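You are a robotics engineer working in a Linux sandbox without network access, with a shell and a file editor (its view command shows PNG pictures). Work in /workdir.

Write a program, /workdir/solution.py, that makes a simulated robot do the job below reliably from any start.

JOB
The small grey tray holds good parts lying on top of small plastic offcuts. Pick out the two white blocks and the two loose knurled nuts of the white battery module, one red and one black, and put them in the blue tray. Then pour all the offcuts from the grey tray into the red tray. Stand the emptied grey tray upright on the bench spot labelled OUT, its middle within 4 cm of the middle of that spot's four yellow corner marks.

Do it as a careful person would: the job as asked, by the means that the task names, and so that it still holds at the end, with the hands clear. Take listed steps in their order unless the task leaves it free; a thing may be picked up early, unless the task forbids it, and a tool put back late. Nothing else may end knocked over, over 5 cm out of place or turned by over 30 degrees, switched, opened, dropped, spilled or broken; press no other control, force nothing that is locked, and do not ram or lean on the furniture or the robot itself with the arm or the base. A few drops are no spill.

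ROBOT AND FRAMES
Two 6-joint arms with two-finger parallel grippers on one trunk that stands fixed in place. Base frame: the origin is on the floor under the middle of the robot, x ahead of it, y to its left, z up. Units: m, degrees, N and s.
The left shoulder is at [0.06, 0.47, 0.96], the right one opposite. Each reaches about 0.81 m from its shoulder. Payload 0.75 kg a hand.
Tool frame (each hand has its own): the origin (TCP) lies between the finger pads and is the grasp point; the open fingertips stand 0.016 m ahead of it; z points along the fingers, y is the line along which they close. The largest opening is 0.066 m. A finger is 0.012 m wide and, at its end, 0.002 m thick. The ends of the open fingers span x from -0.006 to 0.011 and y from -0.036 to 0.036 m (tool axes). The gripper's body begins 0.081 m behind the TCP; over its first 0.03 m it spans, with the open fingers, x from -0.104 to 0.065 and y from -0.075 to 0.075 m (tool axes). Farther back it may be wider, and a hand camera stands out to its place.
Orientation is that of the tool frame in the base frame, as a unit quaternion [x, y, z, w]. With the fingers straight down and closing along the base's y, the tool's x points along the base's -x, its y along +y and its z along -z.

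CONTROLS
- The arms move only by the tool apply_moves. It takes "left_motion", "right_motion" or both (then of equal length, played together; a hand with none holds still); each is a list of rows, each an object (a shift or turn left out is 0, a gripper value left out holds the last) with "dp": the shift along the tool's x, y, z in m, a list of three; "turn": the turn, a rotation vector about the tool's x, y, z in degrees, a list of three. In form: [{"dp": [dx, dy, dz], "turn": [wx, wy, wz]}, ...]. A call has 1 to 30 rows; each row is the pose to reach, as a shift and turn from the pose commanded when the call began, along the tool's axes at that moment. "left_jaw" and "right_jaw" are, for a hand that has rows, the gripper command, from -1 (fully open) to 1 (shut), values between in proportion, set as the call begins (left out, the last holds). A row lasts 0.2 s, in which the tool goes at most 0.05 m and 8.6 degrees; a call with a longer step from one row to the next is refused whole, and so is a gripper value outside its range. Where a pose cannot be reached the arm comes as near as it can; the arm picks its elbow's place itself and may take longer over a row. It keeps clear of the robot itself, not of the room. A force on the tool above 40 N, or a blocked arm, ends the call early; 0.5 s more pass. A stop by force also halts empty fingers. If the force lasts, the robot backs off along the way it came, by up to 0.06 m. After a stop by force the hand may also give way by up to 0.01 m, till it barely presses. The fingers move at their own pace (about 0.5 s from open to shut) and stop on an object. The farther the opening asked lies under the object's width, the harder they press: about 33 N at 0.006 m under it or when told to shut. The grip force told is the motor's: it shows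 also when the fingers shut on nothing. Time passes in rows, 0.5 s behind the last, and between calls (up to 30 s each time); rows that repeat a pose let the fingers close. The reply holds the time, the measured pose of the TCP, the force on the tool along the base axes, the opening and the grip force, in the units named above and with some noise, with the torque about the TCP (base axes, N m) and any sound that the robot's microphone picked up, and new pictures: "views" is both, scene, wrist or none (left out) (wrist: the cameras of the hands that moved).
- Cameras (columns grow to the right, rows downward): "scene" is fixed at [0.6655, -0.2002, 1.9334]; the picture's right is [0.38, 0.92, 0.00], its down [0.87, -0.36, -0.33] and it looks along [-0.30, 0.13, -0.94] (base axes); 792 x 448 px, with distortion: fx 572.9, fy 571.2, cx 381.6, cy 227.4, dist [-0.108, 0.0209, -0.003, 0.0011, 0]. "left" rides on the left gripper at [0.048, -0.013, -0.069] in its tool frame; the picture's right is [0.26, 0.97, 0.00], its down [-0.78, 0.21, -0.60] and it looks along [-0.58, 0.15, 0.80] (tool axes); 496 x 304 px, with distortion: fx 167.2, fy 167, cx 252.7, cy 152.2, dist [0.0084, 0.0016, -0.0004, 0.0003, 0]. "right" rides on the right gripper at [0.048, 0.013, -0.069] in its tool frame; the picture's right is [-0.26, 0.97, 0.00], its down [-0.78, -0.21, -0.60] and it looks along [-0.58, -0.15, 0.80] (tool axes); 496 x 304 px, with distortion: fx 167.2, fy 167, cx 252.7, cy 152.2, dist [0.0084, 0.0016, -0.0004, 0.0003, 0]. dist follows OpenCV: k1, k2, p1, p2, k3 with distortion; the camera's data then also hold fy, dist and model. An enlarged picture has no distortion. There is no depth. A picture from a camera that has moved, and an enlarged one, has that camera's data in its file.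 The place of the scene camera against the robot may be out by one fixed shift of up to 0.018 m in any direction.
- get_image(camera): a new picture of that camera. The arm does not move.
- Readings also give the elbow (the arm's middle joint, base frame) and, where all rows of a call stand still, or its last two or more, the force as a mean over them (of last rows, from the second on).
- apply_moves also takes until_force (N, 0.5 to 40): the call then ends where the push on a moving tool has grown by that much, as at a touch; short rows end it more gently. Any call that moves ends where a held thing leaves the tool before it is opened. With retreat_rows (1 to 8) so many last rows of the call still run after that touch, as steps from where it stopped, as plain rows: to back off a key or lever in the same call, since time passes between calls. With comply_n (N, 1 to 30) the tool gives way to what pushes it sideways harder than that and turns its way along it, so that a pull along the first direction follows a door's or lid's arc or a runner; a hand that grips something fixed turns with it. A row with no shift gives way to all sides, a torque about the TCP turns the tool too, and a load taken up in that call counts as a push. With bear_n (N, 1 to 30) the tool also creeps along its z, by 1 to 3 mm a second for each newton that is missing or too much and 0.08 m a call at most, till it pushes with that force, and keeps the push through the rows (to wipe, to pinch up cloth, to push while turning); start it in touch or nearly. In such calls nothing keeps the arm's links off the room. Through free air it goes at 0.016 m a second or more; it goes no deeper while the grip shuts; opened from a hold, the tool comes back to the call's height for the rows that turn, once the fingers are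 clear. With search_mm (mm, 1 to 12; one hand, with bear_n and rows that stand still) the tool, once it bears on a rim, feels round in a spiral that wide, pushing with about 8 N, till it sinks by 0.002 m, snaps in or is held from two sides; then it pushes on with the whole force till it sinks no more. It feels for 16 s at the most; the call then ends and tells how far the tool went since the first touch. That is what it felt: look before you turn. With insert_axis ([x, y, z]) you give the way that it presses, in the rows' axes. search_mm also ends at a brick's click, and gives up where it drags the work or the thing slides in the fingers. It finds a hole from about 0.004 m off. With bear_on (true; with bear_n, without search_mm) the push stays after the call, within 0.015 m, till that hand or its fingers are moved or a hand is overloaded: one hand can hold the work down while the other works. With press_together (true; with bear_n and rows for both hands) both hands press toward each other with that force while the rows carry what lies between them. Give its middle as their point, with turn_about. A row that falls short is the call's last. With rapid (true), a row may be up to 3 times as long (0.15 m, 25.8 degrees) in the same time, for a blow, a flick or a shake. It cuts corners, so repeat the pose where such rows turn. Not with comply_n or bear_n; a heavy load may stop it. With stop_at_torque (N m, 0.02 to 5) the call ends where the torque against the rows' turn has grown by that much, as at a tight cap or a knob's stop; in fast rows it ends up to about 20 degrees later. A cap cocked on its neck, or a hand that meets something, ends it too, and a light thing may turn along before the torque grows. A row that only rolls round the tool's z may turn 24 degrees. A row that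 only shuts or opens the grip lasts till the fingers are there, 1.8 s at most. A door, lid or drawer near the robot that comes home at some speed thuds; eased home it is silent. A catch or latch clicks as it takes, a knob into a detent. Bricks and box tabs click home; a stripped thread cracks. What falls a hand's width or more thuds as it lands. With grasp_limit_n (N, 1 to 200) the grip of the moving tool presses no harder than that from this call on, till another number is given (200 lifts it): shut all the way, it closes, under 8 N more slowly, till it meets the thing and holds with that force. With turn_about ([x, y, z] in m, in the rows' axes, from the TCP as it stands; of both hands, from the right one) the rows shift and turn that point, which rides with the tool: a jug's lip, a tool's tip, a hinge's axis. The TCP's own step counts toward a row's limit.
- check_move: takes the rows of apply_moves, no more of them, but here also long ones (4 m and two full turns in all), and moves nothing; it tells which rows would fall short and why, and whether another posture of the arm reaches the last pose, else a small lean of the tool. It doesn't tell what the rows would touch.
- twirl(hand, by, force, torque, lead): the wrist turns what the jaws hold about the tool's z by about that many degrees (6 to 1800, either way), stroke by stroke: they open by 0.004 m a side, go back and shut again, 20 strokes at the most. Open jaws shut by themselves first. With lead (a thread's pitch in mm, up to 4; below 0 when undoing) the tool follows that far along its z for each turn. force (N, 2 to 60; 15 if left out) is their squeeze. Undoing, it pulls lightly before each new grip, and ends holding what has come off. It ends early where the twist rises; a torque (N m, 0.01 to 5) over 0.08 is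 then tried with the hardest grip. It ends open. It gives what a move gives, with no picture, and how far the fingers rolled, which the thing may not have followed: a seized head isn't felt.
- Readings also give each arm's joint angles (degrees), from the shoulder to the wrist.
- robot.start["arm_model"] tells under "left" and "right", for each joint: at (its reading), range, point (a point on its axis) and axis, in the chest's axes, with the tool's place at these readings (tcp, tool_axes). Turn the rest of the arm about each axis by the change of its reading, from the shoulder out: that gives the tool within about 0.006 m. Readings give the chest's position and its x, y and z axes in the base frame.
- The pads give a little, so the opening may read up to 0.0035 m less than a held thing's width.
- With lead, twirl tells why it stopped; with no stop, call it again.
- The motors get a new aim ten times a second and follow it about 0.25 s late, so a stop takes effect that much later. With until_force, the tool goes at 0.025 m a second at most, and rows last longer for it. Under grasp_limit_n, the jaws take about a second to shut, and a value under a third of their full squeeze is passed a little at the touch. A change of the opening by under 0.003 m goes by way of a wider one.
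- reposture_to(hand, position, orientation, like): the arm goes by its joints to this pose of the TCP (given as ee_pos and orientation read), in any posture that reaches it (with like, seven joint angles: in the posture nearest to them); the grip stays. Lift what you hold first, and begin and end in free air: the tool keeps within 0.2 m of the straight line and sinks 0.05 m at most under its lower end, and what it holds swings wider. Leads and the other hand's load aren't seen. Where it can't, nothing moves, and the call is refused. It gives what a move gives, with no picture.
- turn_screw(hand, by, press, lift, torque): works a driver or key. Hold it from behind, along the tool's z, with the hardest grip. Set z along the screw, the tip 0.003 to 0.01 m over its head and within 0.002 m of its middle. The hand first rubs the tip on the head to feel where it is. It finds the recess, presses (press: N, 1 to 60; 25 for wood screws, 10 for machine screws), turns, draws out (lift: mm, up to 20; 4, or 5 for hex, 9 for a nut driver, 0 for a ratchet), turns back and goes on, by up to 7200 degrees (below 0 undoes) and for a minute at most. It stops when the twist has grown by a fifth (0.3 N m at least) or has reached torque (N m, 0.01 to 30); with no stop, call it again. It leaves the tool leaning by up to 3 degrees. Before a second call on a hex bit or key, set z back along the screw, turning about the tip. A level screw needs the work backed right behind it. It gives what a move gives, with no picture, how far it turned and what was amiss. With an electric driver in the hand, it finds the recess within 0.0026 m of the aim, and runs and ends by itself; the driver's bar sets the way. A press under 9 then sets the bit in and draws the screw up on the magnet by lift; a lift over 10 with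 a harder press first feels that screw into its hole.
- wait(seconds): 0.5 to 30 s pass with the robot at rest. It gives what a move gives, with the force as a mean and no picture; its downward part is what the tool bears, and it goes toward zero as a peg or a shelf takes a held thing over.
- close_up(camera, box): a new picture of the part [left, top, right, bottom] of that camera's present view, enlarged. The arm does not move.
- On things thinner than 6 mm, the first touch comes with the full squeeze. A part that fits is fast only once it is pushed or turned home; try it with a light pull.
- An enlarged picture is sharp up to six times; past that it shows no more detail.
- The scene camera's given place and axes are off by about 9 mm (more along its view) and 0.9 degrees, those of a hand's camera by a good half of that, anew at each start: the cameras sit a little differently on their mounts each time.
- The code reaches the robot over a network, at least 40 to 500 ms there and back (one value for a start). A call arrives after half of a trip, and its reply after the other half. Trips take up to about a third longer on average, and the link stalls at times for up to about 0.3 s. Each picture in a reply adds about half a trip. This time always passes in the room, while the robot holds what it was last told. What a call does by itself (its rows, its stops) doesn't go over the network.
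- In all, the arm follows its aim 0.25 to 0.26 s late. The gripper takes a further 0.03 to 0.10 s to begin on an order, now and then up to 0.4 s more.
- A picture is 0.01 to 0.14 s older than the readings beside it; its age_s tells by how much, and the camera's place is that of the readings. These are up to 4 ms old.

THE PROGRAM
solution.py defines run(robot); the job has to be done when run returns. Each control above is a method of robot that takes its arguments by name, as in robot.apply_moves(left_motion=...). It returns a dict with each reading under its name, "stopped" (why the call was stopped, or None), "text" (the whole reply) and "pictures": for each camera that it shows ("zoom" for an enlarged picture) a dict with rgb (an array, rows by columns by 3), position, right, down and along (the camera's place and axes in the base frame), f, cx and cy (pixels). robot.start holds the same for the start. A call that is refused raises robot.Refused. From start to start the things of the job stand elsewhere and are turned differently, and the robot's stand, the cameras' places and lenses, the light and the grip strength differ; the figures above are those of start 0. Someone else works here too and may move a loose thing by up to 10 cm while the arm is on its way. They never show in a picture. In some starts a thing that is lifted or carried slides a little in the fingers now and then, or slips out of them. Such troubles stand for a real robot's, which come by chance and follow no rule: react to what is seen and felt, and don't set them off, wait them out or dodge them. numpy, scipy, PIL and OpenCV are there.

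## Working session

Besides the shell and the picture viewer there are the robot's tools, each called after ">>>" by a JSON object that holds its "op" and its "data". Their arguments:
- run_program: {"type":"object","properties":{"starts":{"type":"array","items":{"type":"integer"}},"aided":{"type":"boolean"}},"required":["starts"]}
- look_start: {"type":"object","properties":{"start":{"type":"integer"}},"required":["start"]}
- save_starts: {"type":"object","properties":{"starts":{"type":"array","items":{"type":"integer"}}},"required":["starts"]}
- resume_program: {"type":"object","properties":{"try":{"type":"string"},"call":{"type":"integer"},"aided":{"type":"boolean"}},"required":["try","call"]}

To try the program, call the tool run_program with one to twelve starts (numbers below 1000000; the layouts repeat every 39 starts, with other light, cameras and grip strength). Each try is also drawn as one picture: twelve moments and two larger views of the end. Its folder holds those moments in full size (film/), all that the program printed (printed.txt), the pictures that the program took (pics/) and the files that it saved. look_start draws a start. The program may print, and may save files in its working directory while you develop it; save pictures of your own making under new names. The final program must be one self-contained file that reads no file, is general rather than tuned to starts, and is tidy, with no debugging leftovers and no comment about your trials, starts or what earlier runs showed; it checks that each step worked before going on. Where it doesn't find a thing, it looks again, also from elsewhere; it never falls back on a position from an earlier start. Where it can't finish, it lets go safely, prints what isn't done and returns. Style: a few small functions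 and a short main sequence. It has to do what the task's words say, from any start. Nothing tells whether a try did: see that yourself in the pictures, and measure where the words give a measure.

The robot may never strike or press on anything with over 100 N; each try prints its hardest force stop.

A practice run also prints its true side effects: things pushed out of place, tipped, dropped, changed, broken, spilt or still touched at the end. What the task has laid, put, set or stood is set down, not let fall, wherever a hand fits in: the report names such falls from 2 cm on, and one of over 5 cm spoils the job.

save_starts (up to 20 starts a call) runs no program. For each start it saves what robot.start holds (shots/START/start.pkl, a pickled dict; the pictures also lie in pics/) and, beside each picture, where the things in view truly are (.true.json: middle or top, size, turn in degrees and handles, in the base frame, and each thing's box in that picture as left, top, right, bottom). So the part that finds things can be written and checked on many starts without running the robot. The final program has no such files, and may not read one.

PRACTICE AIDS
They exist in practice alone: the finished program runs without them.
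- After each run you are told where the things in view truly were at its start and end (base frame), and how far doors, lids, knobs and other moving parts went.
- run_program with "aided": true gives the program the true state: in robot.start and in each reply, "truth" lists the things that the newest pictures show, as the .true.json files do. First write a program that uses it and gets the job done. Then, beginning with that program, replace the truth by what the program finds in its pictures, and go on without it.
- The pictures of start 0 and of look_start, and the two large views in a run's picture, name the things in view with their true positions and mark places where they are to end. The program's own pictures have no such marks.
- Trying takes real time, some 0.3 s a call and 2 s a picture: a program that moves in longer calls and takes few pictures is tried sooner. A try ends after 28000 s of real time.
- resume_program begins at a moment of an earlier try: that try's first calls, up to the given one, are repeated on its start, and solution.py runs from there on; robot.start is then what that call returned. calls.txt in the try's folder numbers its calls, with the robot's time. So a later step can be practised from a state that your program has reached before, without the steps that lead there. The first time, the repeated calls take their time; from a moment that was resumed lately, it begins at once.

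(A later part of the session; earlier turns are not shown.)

>>> {"op": "run_program", "data": {"starts": [2,5,6,18,19,20,23,29], "aided": true}}

```text
start 2: the program ran to its end; ended at 374 s after 208 calls; force stops 0; side effects: none; picture: runs/047_start2/film.png
truly, at the start (base frame, m): spacer block middle [0.42, 0.066, 0.9], turned 90.0 degrees; busbar tray top [0.426, -0.153, 0.884], turned -45.0 degrees; spacer block middle [0.42, 0.135, 0.898], turned 89.0 degrees; knurled terminal nut middle [0.436, 0.098, 0.894], turned 89.0 degrees; knurled terminal nut middle [0.404, 0.099, 0.894], turned 92.0 degrees; scrap tray middle [0.42, 0.1, 0.9], turned 90.0 degrees; reject tray middle [0.419, 0.333, 0.9], turned 82.0 degrees; plastic offcut middle [0.435, 0.075, 0.887], turned 90.0 degrees; plastic offcut middle [0.435, 0.12, 0.887], turned 110.0 degrees; plastic offcut middle [0.405, 0.075, 0.887], turned 130.0 degrees; plastic offcut middle [0.405, 0.12, 0.887], turned 150.0 degrees; outfeed spot top [0.64, 0.13, 0.88], turned 90.0 degrees; sponge middle [0.6, -0.375, 0.896]; busbar tray middle [0.426, -0.153, 0.89], turned -45.0 degrees; knurled terminal nut middle [0.604, 0.4, 0.946], turned -87.0 degrees
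truly, at the end (base frame, m): spacer block middle [0.434, -0.11, 0.894], turned 120.0 degrees; busbar tray top [0.426, -0.153, 0.884], turned -45.0 degrees; spacer block middle [0.383, -0.131, 0.893], turned 117.0 degrees; knurled terminal nut middle [0.429, -0.202, 0.891], turned 63.0 degrees; knurled terminal nut middle [0.402, -0.077, 0.891], turned 30.0 degrees; scrap tray middle [0.42, 0.101, 0.9], turned 90.0 degrees; reject tray middle [0.419, 0.333, 0.9], turned 82.0 degrees; plastic offcut middle [0.434, 0.077, 0.887], turned 80.0 degrees; plastic offcut middle [0.435, 0.118, 0.887], turned 110.0 degrees; plastic offcut middle [0.404, 0.076, 0.887], turned 136.0 degrees; plastic offcut middle [0.405, 0.121, 0.887], turned 151.0 degrees; outfeed spot top [0.64, 0.13, 0.88], turned 90.0 degrees; knurled terminal nut middle [0.596, 0.54, 0.946], turned -87.0 degrees
truly, parts that move: test button slides from 0 (shut) to 3 (open) mm: -0 at the start, -0 to -0 on the way, -0 at the end; probe switch turns from 0 (shut) to 90 (open) degrees: 0 at the start, 0 to 0 on the way, 0 at the end
knocked red nut 2  call 131
tumbles 2
Not done: test ends
calls 208 clock 373.8

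start 5: the program ran to its end; ended at 282 s after 205 calls; force stops 0; side effects: none; picture: runs/047_start5/film.png
truly, at the start (base frame, m): spacer block middle [0.47, 0.116, 0.9], turned 90.0 degrees; busbar tray top [0.456, -0.131, 0.884], turned -142.0 degrees; spacer block middle [0.47, 0.185, 0.898], turned 89.0 degrees; knurled terminal nut middle [0.486, 0.148, 0.894], turned 89.0 degrees; knurled terminal nut middle [0.454, 0.149, 0.894], turned 92.0 degrees; scrap tray middle [0.47, 0.15, 0.9], turned 90.0 degrees; reject tray middle [0.436, 0.412, 0.9], turned 114.0 degrees; plastic offcut middle [0.485, 0.125, 0.887], turned 90.0 degrees; plastic offcut middle [0.485, 0.17, 0.887], turned 110.0 degrees; plastic offcut middle [0.455, 0.125, 0.887], turned 130.0 degrees; plastic offcut middle [0.455, 0.17, 0.887], turned 150.0 degrees; outfeed spot top [0.69, 0.18, 0.88], turned 90.0 degrees
truly, at the end (base frame, m): spacer block middle [0.5, -0.068, 0.894], turned 130.0 degrees; busbar tray top [0.455, -0.131, 0.884], turned -142.0 degrees; spacer block middle [0.467, -0.095, 0.893], turned 124.0 degrees; knurled terminal nut middle [0.393, -0.136, 0.891], turned 31.0 degrees; knurled terminal nut middle [0.429, -0.196, 0.891], turned -59.0 degrees; scrap tray middle [0.47, 0.151, 0.9], turned 90.0 degrees; reject tray middle [0.436, 0.412, 0.9], turned 114.0 degrees; plastic offcut middle [0.479, 0.123, 0.887], turned 72.0 degrees; plastic offcut middle [0.479, 0.19, 0.887], turned 100.0 degrees; plastic offcut middle [0.455, 0.126, 0.887], turned 141.0 degrees; plastic offcut middle [0.455, 0.171, 0.887], turned 153.0 degrees; outfeed spot top [0.69, 0.18, 0.88], turned 90.0 degrees
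truly, parts that move: test button slides from 0 (shut) to 3 (open) mm: -0 at the start, -0 to -0 on the way, -0 at the end; probe switch turns from 0 (shut) to 90 (open) degrees: 0 at the start, 0 to 0 on the way, 0 at the end; emergency stop button slides from 0 (shut) to 8 (open) mm: 0 at the start, 0 to 0 on the way, 0 at the end
knocked black nut 2  call 126
tumbles 2
Not done: test ends
calls 205 clock 281.8

start 6: the program ran to its end; ended at 335 s after 215 calls; force stops 0; side effects: none; picture: runs/047_start6/film.png
truly, at the start (base frame, m): spacer block middle [0.42, 0.066, 0.9], turned 90.0 degrees; busbar tray top [0.354, -0.155, 0.884], turned 89.0 degrees; spacer block middle [0.42, 0.135, 0.898], turned 89.0 degrees; knurled terminal nut middle [0.436, 0.098, 0.894], turned 89.0 degrees; knurled terminal nut middle [0.404, 0.099, 0.894], turned 92.0 degrees; scrap tray middle [0.42, 0.1, 0.9], turned 90.0 degrees; reject tray middle [0.428, 0.339, 0.9], turned 82.0 degrees; plastic offcut middle [0.435, 0.075, 0.887], turned 90.0 degrees; plastic offcut middle [0.435, 0.12, 0.887], turned 110.0 degrees; plastic offcut middle [0.405, 0.075, 0.887], turned 130.0 degrees; plastic offcut middle [0.405, 0.12, 0.887], turned 150.0 degrees; outfeed spot top [0.64, 0.13, 0.88], turned 90.0 degrees; sponge middle [0.6, -0.375, 0.896]; busbar tray middle [0.354, -0.155, 0.89], turned 89.0 degrees; knurled terminal nut middle [0.604, 0.4, 0.946], turned -87.0 degrees
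truly, at the end (base frame, m): spacer block middle [0.392, -0.107, 0.894], turned 114.0 degrees; busbar tray top [0.354, -0.155, 0.884], turned 89.0 degrees; spacer block middle [0.35, -0.124, 0.893], turned 115.0 degrees; knurled terminal nut middle [0.321, -0.16, 0.891], turned 31.0 degrees; knurled terminal nut middle [0.321, -0.216, 0.891], turned -78.0 degrees; scrap tray middle [0.42, 0.101, 0.9], turned 90.0 degrees; reject tray middle [0.428, 0.339, 0.9], turned 82.0 degrees; plastic offcut middle [0.434, 0.08, 0.887], turned 88.0 degrees; plastic offcut middle [0.434, 0.119, 0.887], turned 111.0 degrees; plastic offcut middle [0.403, 0.076, 0.887], turned 126.0 degrees; plastic offcut middle [0.404, 0.118, 0.887], turned 152.0 degrees; outfeed spot top [0.64, 0.13, 0.88], turned 90.0 degrees; knurled terminal nut middle [0.596, 0.54, 0.946], turned -87.0 degrees
truly, parts that move: test button slides from 0 (shut) to 3 (open) mm: -0 at the start, -0 to -0 on the way, -0 at the end; probe switch turns from 0 (shut) to 90 (open) degrees: 0 at the start, 0 to 0 on the way, 0 at the end
knocked black nut 1  call 112
tumbles 3
Not done: test ends
calls 215 clock 335.1

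start 18: the program ran to its end; ended at 301 s after 204 calls; force stops 0; side effects: none; picture: runs/047_start18/film.png
truly, at the start (base frame, m): spacer block middle [0.37, 0.066, 0.9], turned 90.0 degrees; busbar tray top [0.353, -0.094, 0.884], turned -82.0 degrees; spacer block middle [0.37, 0.135, 0.898], turned 89.0 degrees; knurled terminal nut middle [0.386, 0.098, 0.894], turned 89.0 degrees; knurled terminal nut middle [0.354, 0.099, 0.894], turned 92.0 degrees; scrap tray middle [0.37, 0.1, 0.9], turned 90.0 degrees; reject tray middle [0.339, 0.453, 0.9], turned -121.0 degrees; plastic offcut middle [0.385, 0.075, 0.887], turned 90.0 degrees; plastic offcut middle [0.385, 0.12, 0.887], turned 110.0 degrees; plastic offcut middle [0.355, 0.075, 0.887], turned 130.0 degrees; plastic offcut middle [0.355, 0.12, 0.887], turned 150.0 degrees; outfeed spot top [0.59, 0.13, 0.88], turned 90.0 degrees; sponge middle [0.55, -0.375, 0.896]; knurled terminal nut middle [0.554, 0.4, 0.946], turned -87.0 degrees; busbar tray middle [0.353, -0.094, 0.89], turned -82.0 degrees
truly, at the end (base frame, m): spacer block middle [0.378, -0.043, 0.894], turned 121.0 degrees; busbar tray top [0.353, -0.094, 0.884], turned -82.0 degrees; spacer block middle [0.334, -0.163, 0.893], turned -139.0 degrees; knurled terminal nut middle [0.316, -0.044, 0.891], turned 28.0 degrees; knurled terminal nut middle [0.349, -0.012, 0.891], turned 33.0 degrees; scrap tray middle [0.37, 0.102, 0.9], turned 90.0 degrees; reject tray middle [0.339, 0.453, 0.9], turned -121.0 degrees; plastic offcut middle [0.384, 0.077, 0.887], turned 91.0 degrees; plastic offcut middle [0.384, 0.124, 0.887], turned 109.0 degrees; plastic offcut middle [0.353, 0.077, 0.887], turned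 132.0 degrees; plastic offcut middle [0.354, 0.118, 0.887], turned 151.0 degrees; outfeed spot top [0.59, 0.13, 0.88], turned 90.0 degrees; knurled terminal nut middle [0.546, 0.54, 0.946], turned -87.0 degrees; battery module middle [0.55, 0.47, 0.913], turned -87.0 degrees; knurled terminal nut middle [0.554, 0.4, 0.946], turned -87.0 degrees
truly, parts that move: test button slides from 0 (shut) to 3 (open) mm: -0 at the start, -0 to -0 on the way, -0 at the end; probe switch turns from 0 (shut) to 90 (open) degrees: 0 at the start, 0 to 0 on the way, 0 at the end; emergency stop button slides from 0 (shut) to 8 (open) mm: 0 at the start, 0 to 0 on the way, 0 at the end
knocked block 2  call 128
tumbles 2
Not done: test ends
calls 204 clock 300.6

start 19: the program ran to its end; ended at 334 s after 209 calls; force stops 0; side effects: none; picture: runs/047_start19/film.png
truly, at the start (base frame, m): spacer block middle [0.37, 0.066, 0.9], turned 90.0 degrees; busbar tray top [0.33, -0.178, 0.884], turned -120.0 degrees; spacer block middle [0.37, 0.135, 0.898], turned 89.0 degrees; knurled terminal nut middle [0.386, 0.098, 0.894], turned 89.0 degrees; knurled terminal nut middle [0.354, 0.099, 0.894], turned 92.0 degrees; scrap tray middle [0.37, 0.1, 0.9], turned 90.0 degrees; reject tray middle [0.337, 0.48, 0.9], turned 66.0 degrees; plastic offcut middle [0.385, 0.075, 0.887], turned 90.0 degrees; plastic offcut middle [0.385, 0.12, 0.887], turned 110.0 degrees; plastic offcut middle [0.355, 0.075, 0.887], turned 130.0 degrees; plastic offcut middle [0.355, 0.12, 0.887], turned 150.0 degrees; outfeed spot top [0.59, 0.13, 0.88], turned 90.0 degrees; knurled terminal nut middle [0.554, 0.4, 0.946], turned -87.0 degrees; sponge middle [0.55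, -0.375, 0.896]; busbar tray middle [0.33, -0.178, 0.89], turned -120.0 degrees; battery module middle [0.55, 0.47, 0.913], turned -87.0 degrees
truly, at the end (base frame, m): spacer block middle [0.382, -0.132, 0.894], turned 126.0 degrees; busbar tray top [0.33, -0.178, 0.884], turned -120.0 degrees; spacer block middle [0.292, -0.152, 0.893], turned 108.0 degrees; knurled terminal nut middle [0.336, -0.137, 0.891], turned 34.0 degrees; knurled terminal nut middle [0.292, -0.226, 0.891], turned 94.0 degrees; scrap tray middle [0.37, 0.101, 0.9], turned 90.0 degrees; reject tray middle [0.337, 0.48, 0.9], turned 66.0 degrees; plastic offcut middle [0.384, 0.076, 0.887], turned 88.0 degrees; plastic offcut middle [0.383, 0.118, 0.887], turned 112.0 degrees; plastic offcut middle [0.353, 0.074, 0.887], turned 132.0 degrees; plastic offcut middle [0.354, 0.12, 0.887], turned 151.0 degrees; outfeed spot top [0.59, 0.13, 0.88], turned 90.0 degrees; knurled terminal nut middle [0.546, 0.54, 0.946], turned -87.0 degrees; battery module middle [0.55, 0.47, 0.913], turned -87.0 degrees; knurled terminal nut middle [0.554, 0.4, 0.946], turned -87.0 degrees
truly, parts that move: test button slides from 0 (shut) to 3 (open) mm: -0 at the start, -0 to -0 on the way, -0 at the end; probe switch turns from 0 (shut) to 90 (open) degrees: 0 at the start, 0 to 0 on the way, 0 at the end; emergency stop button slides from 0 (shut) to 8 (open) mm: 0 at the start, 0 to 0 on the way, 0 at the end
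knocked black nut 2 end call 132
tumbles 2
Not done: test ends
calls 209 clock 333.9

start 20: the program ran to its end; ended at 385 s after 204 calls; force stops 0; side effects: none; picture: runs/047_start20/film.png
truly, at the start (base frame, m): spacer block middle [0.37, 0.116, 0.9], turned 90.0 degrees; busbar tray top [0.372, -0.137, 0.884], turned 99.0 degrees; spacer block middle [0.37, 0.185, 0.898], turned 89.0 degrees; knurled terminal nut middle [0.386, 0.148, 0.894], turned 89.0 degrees; knurled terminal nut middle [0.354, 0.149, 0.894], turned 92.0 degrees; scrap tray middle [0.37, 0.15, 0.9], turned 90.0 degrees; reject tray middle [0.389, 0.47, 0.9], turned -94.0 degrees; plastic offcut middle [0.385, 0.125, 0.887], turned 90.0 degrees; plastic offcut middle [0.385, 0.17, 0.887], turned 110.0 degrees; plastic offcut middle [0.355, 0.125, 0.887], turned 130.0 degrees; plastic offcut middle [0.355, 0.17, 0.887], turned 150.0 degrees; outfeed spot top [0.59, 0.18, 0.88], turned 90.0 degrees; knurled terminal nut middle [0.554, 0.45, 0.946], turned -87.0 degrees; sponge middle [0.55, -0.325, 0.896]; battery module middle [0.55, 0.52, 0.913], turned -87.0 degrees; busbar tray middle [0.372, -0.137, 0.89], turned 99.0 degrees
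truly, at the end (base frame, m): spacer block middle [0.404, -0.081, 0.894], turned 120.0 degrees; busbar tray top [0.377, -0.133, 0.884], turned 99.0 degrees; spacer block middle [0.365, -0.112, 0.893], turned 116.0 degrees; knurled terminal nut middle [0.375, -0.05, 0.891], turned 40.0 degrees; knurled terminal nut middle [0.361, -0.201, 0.891], turned -90.0 degrees; scrap tray middle [0.37, 0.15, 0.9], turned 90.0 degrees; reject tray middle [0.389, 0.47, 0.9], turned -94.0 degrees; plastic offcut middle [0.385, 0.127, 0.887], turned 84.0 degrees; plastic offcut middle [0.386, 0.165, 0.887], turned 110.0 degrees; plastic offcut middle [0.355, 0.124, 0.887], turned 130.0 degrees; plastic offcut middle [0.355, 0.168, 0.887], turned 150.0 degrees; outfeed spot top [0.59, 0.18, 0.88], turned 90.0 degrees; knurled terminal nut middle [0.546, 0.59, 0.946], turned -87.0 degrees; battery module middle [0.55, 0.52, 0.913], turned -87.0 degrees; knurled terminal nut middle [0.554, 0.45, 0.946], turned -87.0 degrees
truly, parts that move: test button slides from 0 (shut) to 3 (open) mm: -0 at the start, -0 to -0 on the way, -0 at the end; probe switch turns from 0 (shut) to 90 (open) degrees: 0 at the start, 0 to 0 on the way, 0 at the end; emergency stop button slides from 0 (shut) to 8 (open) mm: 0 at the start, 0 to 0 on the way, 0 at the end
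knocked black nut 2  call 127
tumbles 2
Not done: test ends
calls 204 clock 384.7

start 23: the program ran to its end; ended at 566 s after 382 calls; force stops 0; side effects: module/black nut tipped; picture: runs/047_start23/film.png
truly, at the start (base frame, m): spacer block middle [0.47, 0.116, 0.9], turned 90.0 degrees; busbar tray top [0.501, -0.113, 0.884], turned -50.0 degrees; spacer block middle [0.47, 0.185, 0.898], turned 89.0 degrees; knurled terminal nut middle [0.486, 0.148, 0.894], turned 89.0 degrees; knurled terminal nut middle [0.454, 0.149, 0.894], turned 92.0 degrees; scrap tray middle [0.47, 0.15, 0.9], turned 90.0 degrees; reject tray middle [0.414, 0.375, 0.9], turned 94.0 degrees; plastic offcut middle [0.485, 0.125, 0.887], turned 90.0 degrees; plastic offcut middle [0.485, 0.17, 0.887], turned 110.0 degrees; plastic offcut middle [0.455, 0.125, 0.887], turned 130.0 degrees; plastic offcut middle [0.455, 0.17, 0.887], turned 150.0 degrees; outfeed spot top [0.69, 0.18, 0.88], turned 90.0 degrees; knurled terminal nut middle [0.654, 0.45, 0.946], turned -87.0 degrees
truly, at the end (base frame, m): spacer block middle [0.499, -0.068, 0.894], turned 127.0 degrees; busbar tray top [0.494, -0.112, 0.884], turned -50.0 degrees; spacer block middle [0.463, -0.099, 0.893], turned 127.0 degrees; knurled terminal nut middle [0.476, -0.021, 0.891], turned 46.0 degrees; knurled terminal nut middle [0.493, -0.157, 0.891], turned 128.0 degrees; scrap tray middle [0.47, 0.15, 0.9], turned 90.0 degrees; reject tray middle [0.414, 0.375, 0.9], turned 94.0 degrees; plastic offcut middle [0.483, 0.127, 0.887], turned 80.0 degrees; plastic offcut middle [0.485, 0.17, 0.887], turned 110.0 degrees; plastic offcut middle [0.451, 0.118, 0.887], turned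 122.0 degrees; plastic offcut middle [0.455, 0.168, 0.887], turned 153.0 degrees; outfeed spot top [0.69, 0.18, 0.88], turned 90.0 degrees
truly, parts that move: test button slides from 0 (shut) to 3 (open) mm: -0 at the start, -0 to -0 on the way, -0 at the end; probe switch turns from 0 (shut) to 90 (open) degrees: 0 at the start, 0 to 0 on the way, 0 at the end
knocked black nut 2  call 136
Not done: a part is not seen upright in the blue tray
tumbles 9
Not done: test ends
calls 382 clock 566.3

start 29: the program ran to its end; ended at 307 s after 211 calls; force stops 0; side effects: none; picture: runs/047_start29/film.png
truly, at the start (base frame, m): spacer block middle [0.47, 0.116, 0.9], turned 90.0 degrees; busbar tray top [0.547, -0.138, 0.884], turned -90.0 degrees; spacer block middle [0.47, 0.185, 0.898], turned 89.0 degrees; knurled terminal nut middle [0.486, 0.148, 0.894], turned 89.0 degrees; knurled terminal nut middle [0.454, 0.149, 0.894], turned 92.0 degrees; scrap tray middle [0.47, 0.15, 0.9], turned 90.0 degrees; reject tray middle [0.478, 0.387, 0.9], turned -79.0 degrees; plastic offcut middle [0.485, 0.125, 0.887], turned 90.0 degrees; plastic offcut middle [0.485, 0.17, 0.887], turned 110.0 degrees; plastic offcut middle [0.455, 0.125, 0.887], turned 130.0 degrees; plastic offcut middle [0.455, 0.17, 0.887], turned 150.0 degrees; outfeed spot top [0.69, 0.18, 0.88], turned 90.0 degrees
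truly, at the end (base frame, m): spacer block middle [0.58, -0.056, 0.894], turned 136.0 degrees; busbar tray top [0.549, -0.136, 0.884], turned -89.0 degrees; spacer block middle [0.544, -0.088, 0.893], turned 130.0 degrees; knurled terminal nut middle [0.523, -0.204, 0.891], turned -141.0 degrees; knurled terminal nut middle [0.515, -0.069, 0.891], turned 46.0 degrees; scrap tray middle [0.47, 0.151, 0.9], turned 90.0 degrees; reject tray middle [0.478, 0.387, 0.9], turned -79.0 degrees; plastic offcut middle [0.485, 0.128, 0.887], turned 88.0 degrees; plastic offcut middle [0.484, 0.167, 0.887], turned 110.0 degrees; plastic offcut middle [0.454, 0.122, 0.887], turned 126.0 degrees; plastic offcut middle [0.455, 0.171, 0.887], turned 151.0 degrees; outfeed spot top [0.69, 0.18, 0.88], turned 90.0 degrees
truly, parts that move: test button slides from 0 (shut) to 3 (open) mm: -0 at the start, -0 to -0 on the way, -0 at the end; probe switch turns from 0 (shut) to 90 (open) degrees: 0 at the start, 0 to 0 on the way, 0 at the end
knocked red nut 1 end call 111
tumbles 3
Not done: test ends
calls 211 clock 306.9
```

```bash
cd /workdir; ls dev runs | head -150; sed -n '/KNOCKED/,$p' runs/047_start23/log.txt | cut -c1-220 | head -150
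```

```text
dev:
a.png
b.png
build.sh
c.png
carry.py
collect.py
collect2.py
data.py
ds.py
ds2.py
e1.py
e2.py
e3.py
e4.py
e5.py
e6.py
e7.py
e70.py
e71.py
e72.py
e73.py
e8.py
ed.py
k1.txt
k2.txt
k_blue.txt
k_grey.txt
k_none.txt
k_red.txt
kin.py
kin2.py
kin3.py
kin4.py
kin5.py
kin6.py
layouts.pkl
m0.png
m10.png
m20.png
m30.png
main.py
main_v10.py
main_v3.py
main_v4.py
main_v5.py
main_v6.py
main_v7.py
main_v8.py
main_v9.py
mont.py
nutviews.pkl
parts
peek.py
probe_lib.py
replay.py
see.py
sets
show.py
t1.py
t10.pkl
t10.py
t11.py
t12.py
t13.py
t14.pkl
t14.py
t15.py
t16.py
t17.py
t18.py
t19.py
t2.py
t20.py
t21.py
t22.py
t23.py
t24.py
t25.py
t26.py
t27.py
t28.py
t29.py
t3.pkl
t3.py
t30.py
t31.py
t32.py
t33.py
t34.py
t35.py
t36.py
t37.py
t38.py
t39.py
t4.pkl
t4.py
t40.py
t41.py
t42.py
t43.py
t44.py
t45.py
t46.py
t47.py
t48.pkl
t48.py
t49.py
t5.py
t50.py
t51.py
t52.py
t52.txt
t53.pkl
t53.py
t54.pkl
t54.py
t55.py
t56.py
t57.py
t58.py
t6.py
t7.py
t8.py
t9.py
tail.py
u1.py
u10.pkl
u10.py
u11.py
u2.py
u3.pkl
u3.py
u4.py
u5.py
u6.py
u7.py
u8.py
u9.py
vis.py
x1.py
x2.py
x3.py
x4.py
x5.py
x6.py
x7.py

runs:
003_start0
KNOCKED
#138 208s move [ 457.     6.7 1060.3] h-111 t35 err [-0.1  1.1 -1.1] [ 0.2  0.  -0.1] F[-17  19 -10] w66.0 
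#139 208s fit_tray blue[ 500.1 -111.1]128 off [-0.4  0.   0.2  1.7 -0.7  3.9] 
#140 208s fit_tray blue[ 499.5 -110.4]128 off [-0.4 -0.   0.2  1.6 -0.6  3.8] 
#140 208s find_parts block[468.5 -92.4]-53 block[505.5 -65.3]-55 
#140 208s find_parts red nut[484.9 -20.4]-90 
#140 208s find_parts black nut[ 499.7 -173.9]-90 
#140 208s is_upright TIPPED black nut[ 499.7 -173.9]-90 
#141 212s move [ 428.2    3.9 1057.5] h-70 t30 err [-1.4 -1.3  3.6] [-0.3 -0.2  0.2] F[ -1   2 -11] w66.0 
#142 212s fit_tray blue[ 499.4 -112.9]128 off [-0.4  0.2  0.3  1.6 -0.8  3.8] 
#143 212s fit_tray blue[ 500.3 -113.8]128 off [-0.5  0.1  0.3  1.6 -0.9  3.8] 
#143 212s find_parts block[467.8 -95.5]-54 block[505.6 -68.7]-54 
#143 212s find_parts red nut[487.4 -23.7]-90 
#143 212s find_parts black nut[ 501.9 -177.7]-90 
#143 212s is_upright TIPPED black nut[ 501.9 -177.7]-90 
#144 215s move [ 409.3  -14.9 1057.7] h-34 t30 err [ 1.7  0.4 -2.1] [-0.1  0.1  0.2] F[-1  2  4] w66.0 
#145 215s fit_tray blue[ 499.6 -114. ]128 off [-0.4  0.2  0.4  1.6 -0.9  3.8] 
#146 215s fit_tray blue[ 500.3 -114. ]128 off [-0.5  0.1  0.4  1.6 -0.9  3.8] 
#146 215s find_parts block[466.9 -96.7]-54 block[505.6 -69.2]-55 
#146 215s find_parts red nut[487.2 -22.6]-50 
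#146 215s find_parts black nut[ 502.9 -176.2]-45 
#146 215s is_upright TIPPED black nut[ 502.9 -176.2]-45 
#148 223s move [ 250.  620. 1150.] h38 t0 err [-0.9 -2.2  1.7] [ 0.2 -0.4  0.1] F[ -8  -7 -13] w66.0 
#149 225s jump [ 440.7 -137.9 1093.4] h5 t10 err [ 1.2 -0.6  0.5] [-0.  -0.2  0.2] F[-18 -16 -12] 
#150 225s calibrate [ 45.1  13.9 -64.5] 
#151 228s move [ 447.1 -156.2 1092.2] h38 t10 err [-1.7  1.6  0.7] [-0.7 -0.1 -0.2] F[19 16 10] w65.6 
#152 228s fit_tray blue[ 508.6 -112.1]132 off [ 0.  -0.3  0.7 -0.  -2.8 -0.1] 
#153 229s move [ 456.6 -155.7 1092.2] h41 t10 err [ 0.2 -1.2  0.7] [ 0.6 -0.1 -0. ] F[-20 -15 -13] w65.6 
#154 229s fit_tray blue[ 510.7 -112.1]132 off [-0.  -0.3  0.7 -0.  -3.1 -0. ] 
#155 229s fit_tray blue[ 511.  -110.7]131 off [-0.1 -0.3  1.  -0.1 -3.3  0. ] 
#155 229s find_parts block[ 478.3 -100.1]-51 block[514.4 -67.3]-50 
#155 229s find_parts red nut[487.6 -20.5]-45 
#155 229s find_parts black nut[ 515.4 -169.7]0 
#155 229s is_upright TIPPED red nut[487.6 -20.5]-45 
#155 229s is_upright TIPPED black nut[ 515.4 -169.7]0 
#156 233s move [ 475.1 -174.8 1090.3] h95 t15 err [-0.7  0.8  0.5] [-0.  -0.2  0.1] F[21 16 12] w65.6 
#157 233s fit_tray blue[ 510.8 -112.9]131 off [-0.2 -0.3  0.8  0.1 -3.1  0.3] 
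#158 233s fit_tray blue[ 510.8 -112.9]131 off [-0.2 -0.3  0.7  0.  -3.1  0.3] 
#158 233s find_parts block[ 478.9 -102.3]-51 block[514.8 -69.5]-51 
#158 233s find_parts red nut[492.  -17.5]-90 
#158 233s find_parts black nut[ 513.9 -170.6]0 
#158 233s is_upright TIPPED black nut[ 513.9 -170.6]0 
#160 240s move [ 439.  -135.8 1089.7] h-13 t15 err [ 0.5 -1.4  0.4] [ 0.3 -0.2 -0.1] F[10  8  4] w65.6 
#161 240s fit_tray blue[ 509.  -113.2]131 off [-0.2 -0.3  0.9  0.  -3.2  0.3] 
#162 240s fit_tray blue[ 510. -113.]131 off [-0.2 -0.4  0.9 -0.  -3.2  0.4] 
#162 240s find_parts block[ 477.9 -101.1]-51 block[514.2 -69.5]-51 
#162 240s find_parts red nut[492.9 -20.6]0 
#162 240s find_parts black nut[ 515.  -173.4]0 
#162 240s is_upright TIPPED black nut[ 515.  -173.4]0 
#162 240s plan_grasp None 
#162 240s plan_grasp None 
#162 240s plan_grasp [ 515.  -168.1  903.7] h90 t10 o37 
#164 246s move [ 515.  -168.1  953.7] h90 t10 err [-1.9 -0.3 -0.7] [-0.6 -0.  -0.1] F[-24 -19  -6] w65.6 
#165 246s fit_tray blue[ 509.9 -113.1]131 off [-0.1 -0.3  0.9 -0.1 -3.1  0.4] 
#165 246s find_parts black nut[ 513.5 -170.9]0 
#165 246s plan_grasp None 
#165 246s plan_grasp None 
#165 246s plan_grasp [ 513.5 -165.6  903.7] h90 t10 o37 
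#166 248s move [ 513.5 -165.6  930. ] h90 t10 err [ 0.9 -0.2 -3.6] [-0.1  0.4  0.4] F[30 21  4] w36.4 
#167 248s fit_tray blue[ 509.2 -113.6]131 off [-0.1 -0.4  0.8 -0.1 -3.   0.4] 
#167 248s find_parts black nut[ 513.  -171.4]-90 
#168 249s move [ 513.  -166.1  910.7] h90 t10 err [-1.6  1.3 -0.7] [-0.3 -0.2 -0.1] F[28 23  2] w36.4 
#169 250s move [ 513.  -166.1  903.7] h90 t10 err [0.2 0.9 2.7] [ 0.4 -0.2 -0.2] F[26 19  2] w36.4 
#170 251s grip 0.0 -> 21.6 [ 513.1 -165.4  906.3] h90 t10 
#171 252s move [ 513.1 -165.4  940.3] h90 t10 err [ 1.1 -0.5 -1.9] [0.  0.4 0. ] F[-25 -20  -6] w21.6 
#171 252s plan_lean_over [ 520.8 -175.7  912.7] h118 t48 
#172 256s move [ 520.8 -175.7  949.4] h118 t48 err [ 1.2 -1.   0.3] [ 0.4  0.5 -0.1] F[-27  -8  -3] w21.6 
#173 256s fit_tray blue[ 509.7 -112.4]130 off [-0.1 -0.3  0.9 -0.2 -3.1  0.5] 
#174 257s move [ 520.5 -174.7  919.7] h118 t48 err [ 0.2 -1.  -3.6] [-0.2 -0.1  0.3] F[9 3 3] w21.6 
#175 258s move [ 520.5 -174.7  912.7] h118 t48 err [0.1 0.  0.2] [ 0.1 -0.6  0.3] F[14  3  7] w21.6 
#176 259s grip 32.6 -> 32.4 [ 519.5 -173.5  912.2] h118 t48 
#177 260s move [ 519.5 -173.5  960.1] h118 t48 err [-0.   0.2  2. ] [ 0.   0.  -0.2] F[-3 -2 -8] w32.4 
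#177 260s let_go  
#178 264s move [ 457.1 -155.3 1092.2] h40 t10 err [-0.1 -1.   1.7] [ 0.1 -0.4  0.3] F[-19 -16 -14] w66.0 
#179 264s fit_tray blue[ 511.2 -112.9]131 off [-0.1 -0.4  0.9 -0.3 -3.2  0.6] 
#180 264s fit_tray blue[ 511.9 -111.5]131 off [-0.1 -0.5  1.1 -0.2 -3.4  0.6] 
#180 264s find_parts block[ 479.2 -100.5]-51 block[515.5 -68.3]-52 
#180 264s find_parts red nut[491.8 -19.6]-45 
#180 264s find_parts black nut[ 515.9 -155. ]0 
#180 264s is_upright TIPPED black nut[ 515.9 -155. ]0 
#181 268s move [ 475.6 -175.6 1090.3] h94 t15 err [-0.5  1.2  0.7] [-0.3 -0.3  0.1] F[21 16 11] w66.0 
#182 268s fit_tray blue[ 511.  -112.7]131 off [-0.1 -0.4  1.  -0.1 -3.2  0.7] 
#183 268s fit_tray blue[ 511.  -112.2]130 off [-0.2 -0.5  0.9 -0.1 -3.2  0.7] 
#183 268s find_parts block[ 479.4 -101.5]-52 block[515.2 -68.7]-53 
#183 268s find_parts red nut[493.  -16.7]-90 
#183 268s find_parts black nut[ 514.  -154.2]-45 
#183 268s is_upright TIPPED black nut[ 514.  -154.2]-45 
#185 275s move [ 439.3 -134.9 1089.8] h-14 t15 err [ 0.  -1.9  0.8] [-0.1 -0.4 -0.2] F[11  8  4] w66.0 
#186 275s fit_tray blue[ 508.5 -113.5]130 off [-0.2 -0.4  1.1 -0.1 -3.2  0.7] 
#187 275s fit_tray blue[ 509.5 -113.1]131 off [-0.2 -0.5  1.1 -0.1 -3.3  0.7] 
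#187 275s find_parts block[ 477.4 -100.9]-52 block[513.9 -69.5]-52 
#187 275s find_parts red nut[493.  -20.6]45 
#187 275s find_parts black nut[ 514.3 -157.9]-45 
#187 275s is_upright TIPPED black nut[ 514.3 -157.9]-45 
#187 275s plan_grasp None 
#187 275s plan_grasp None 
#187 275s plan_grasp None 
#187 275s plan_grasp [ 516.7 -155.6  904.5] h45 t0 o37 
#188 279s move [ 516.7 -155.6  954.5] h45 t0 err [-1.  -0.1  1.3] [-0.1  0.  -0.1] F[-27 -18  -8] w66.0 
#189 279s fit_tray blue[ 509.  -113.6]131 off [-0.2 -0.5  1.  -0.  -3.   0.7] 
#189 279s find_parts black nut[ 513.2 -156.1]0 
#189 279s plan_grasp None 
#189 279s plan_grasp None 
#189 279s plan_grasp None 
#189 279s plan_grasp [ 513.2 -152.8  904.5] h90 t0 o37 
#190 282s move [ 513.2 -152.8  930. ] h90 t0 err [ 0.9 -0.6 -3.5] [-0.1  0.2  0.2] F[28 19  3] w37.0 
#191 282s fit_tray blue[ 508.2 -113.8]131 off [-0.2 -0.5  1.  -0.2 -2.9  0.8] 
#191 282s find_parts black nut[ 511.7 -155.4]-90 
#192 283s move [ 511.7 -152.1  911.5] h90 t0 err [-1.4  1.1 -0.3] [-0.2  0.  -0.5] F[26 19  2] w37.0 
#193 284s move [ 511.7 -152.1  904.5] h90 t0 err [-0.6  0.3 -1.1] [ 0.  -0.2  0.3] F[25 20  2] w37.0 
#194 285s grip 0.0 -> 21.6 [ 511.5 -152.6  903.9] h90 t0 
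#195 286s move [ 511.5 -152.6  937.9] h90 t0 err [ 0.9  0.2 -0.2] [-0.2  0.2  0. ] F[-2 -1 -9] w21.6 
#195 286s plan_lean_over [ 518.1 -174.4  910. ] h118 t48 
#196 289s move [ 518.1 -174.4  949.4] h118 t48 err [ 0.6 -0.4  0.4] [ 0.3  0.6 -0.1] F[-27  -7  -3] w21.6 
#197 289s fit_tray blue[ 508.3 -112.4]130 off [-0.2 -0.4  1.  -0.2 -2.9  0.8] 
#198 290s move [ 517.6 -173.1  917. ] h118 t48 err [ 1.  -0.8 -0.4] [ 0.1 -0.1 -0.2] F[7 2 5] w21.6 
#199 291s move [ 517.6 -173.1  910. ] h118 t48 err [-0.3  0.5 -0. ] [-0.1 -0.2  0.2] F[6 1 5] w21.6 
#200 293s grip 32.6 -> 32.6 [ 516.5 -172.6  908.7] h118 t48 
#201 294s move [ 516.5 -172.6  960.5] h118 t48 err [-0.3  0.3  2.6] [ 0.1  0.2 -0.3] F[-3 -2 -9] w32.6 
#201 294s let_go  
#202 298s move [ 455.7 -155.4 1092.2] h40 t10 err [-0.1 -0.5  1.2] [0.1 0.  0.1] F[-17 -14 -12] w65.6 
#203 298s fit_tray blue[ 511.  -114.7]130 off [-0.2 -0.5  1.  -0.2 -3.1  0.8] 
#204 298s fit_tray blue[ 511.7 -113.3]130 off [-0.2 -0.6  1.2 -0.2 -3.3  0.8] 
#204 298s find_parts block[ 479.2 -102. ]-51 block[515.7 -70. ]-53 
#204 298s find_parts red nut[492.1 -21.8]-45 
#204 298s find_parts black nut[ 514.4 -158.7]0 
#204 298s is_upright TIPPED black nut[ 514.4 -158.7]0 
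#205 302s move [ 475.1 -177.4 1090.3] h94 t15 err [-1.4  0.6  2.2] [-0.  -0.3  0.3] F[18 14  9] w65.6 
#206 302s fit_tray blue[ 510.8 -113.3]130 off [-0.2 -0.5  1.1 -0.1 -3.2  0.9] 
#207 302s fit_tray blue[ 510.8 -113.1]130 off [-0.2 -0.5  1.1 -0.2 -3.2  0.9] 
#207 302s find_parts block[ 479.1 -102.2]-52 block[515.1 -69.7]-53 
#207 302s find_parts red nut[493.1 -17.5]-90 
#207 302s find_parts black nut[ 512.4 -157.3]-90 
#207 302s is_upright TIPPED black nut[ 512.4 -157.3]-90 
#209 308s move [ 439.1 -135.7 1089.8] h-14 t15 err [ 0.2 -2.   0.8] [-0.2 -0.2 -0.3] F[ 4  2 -4] w65.6 
#210 308s fit_tray blue[ 508.4 -114.6]130 off [-0.2 -0.5  1.1 -0.2 -3.2  0.9] 
#211 308s fit_tray blue[ 509.7 -114.5]130 off [-0.2 -0.6  1.2 -0.2 -3.2  0.9] 
#211 308s find_parts block[ 477.4 -101.9]-52 block[514.1 -70.9]-53 
#211 308s find_parts red nut[493.8 -21.6]-90 
#211 308s find_parts black nut[ 512.9 -161.2]-90 
#211 308s is_upright TIPPED black nut[ 512.9 -161.2]-90 
#211 308s plan_grasp None 
#211 308s plan_grasp None 
#211 308s plan_grasp None 
#211 308s plan_grasp None 
#211 308s plan_grasp None 
#211 308s plan_grasp None 
#211 308s plan_grasp None 
#211 308s plan_grasp [ 516.2 -161.2  904.5] h0 t0 o37 
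#212 311s move [ 516.2 -161.2  954.5] h0 t0 err [-0.9 -0.1  0.2] [ 0.1  0.1 -0. ] F[-26 -17  -8] w65.6 
```

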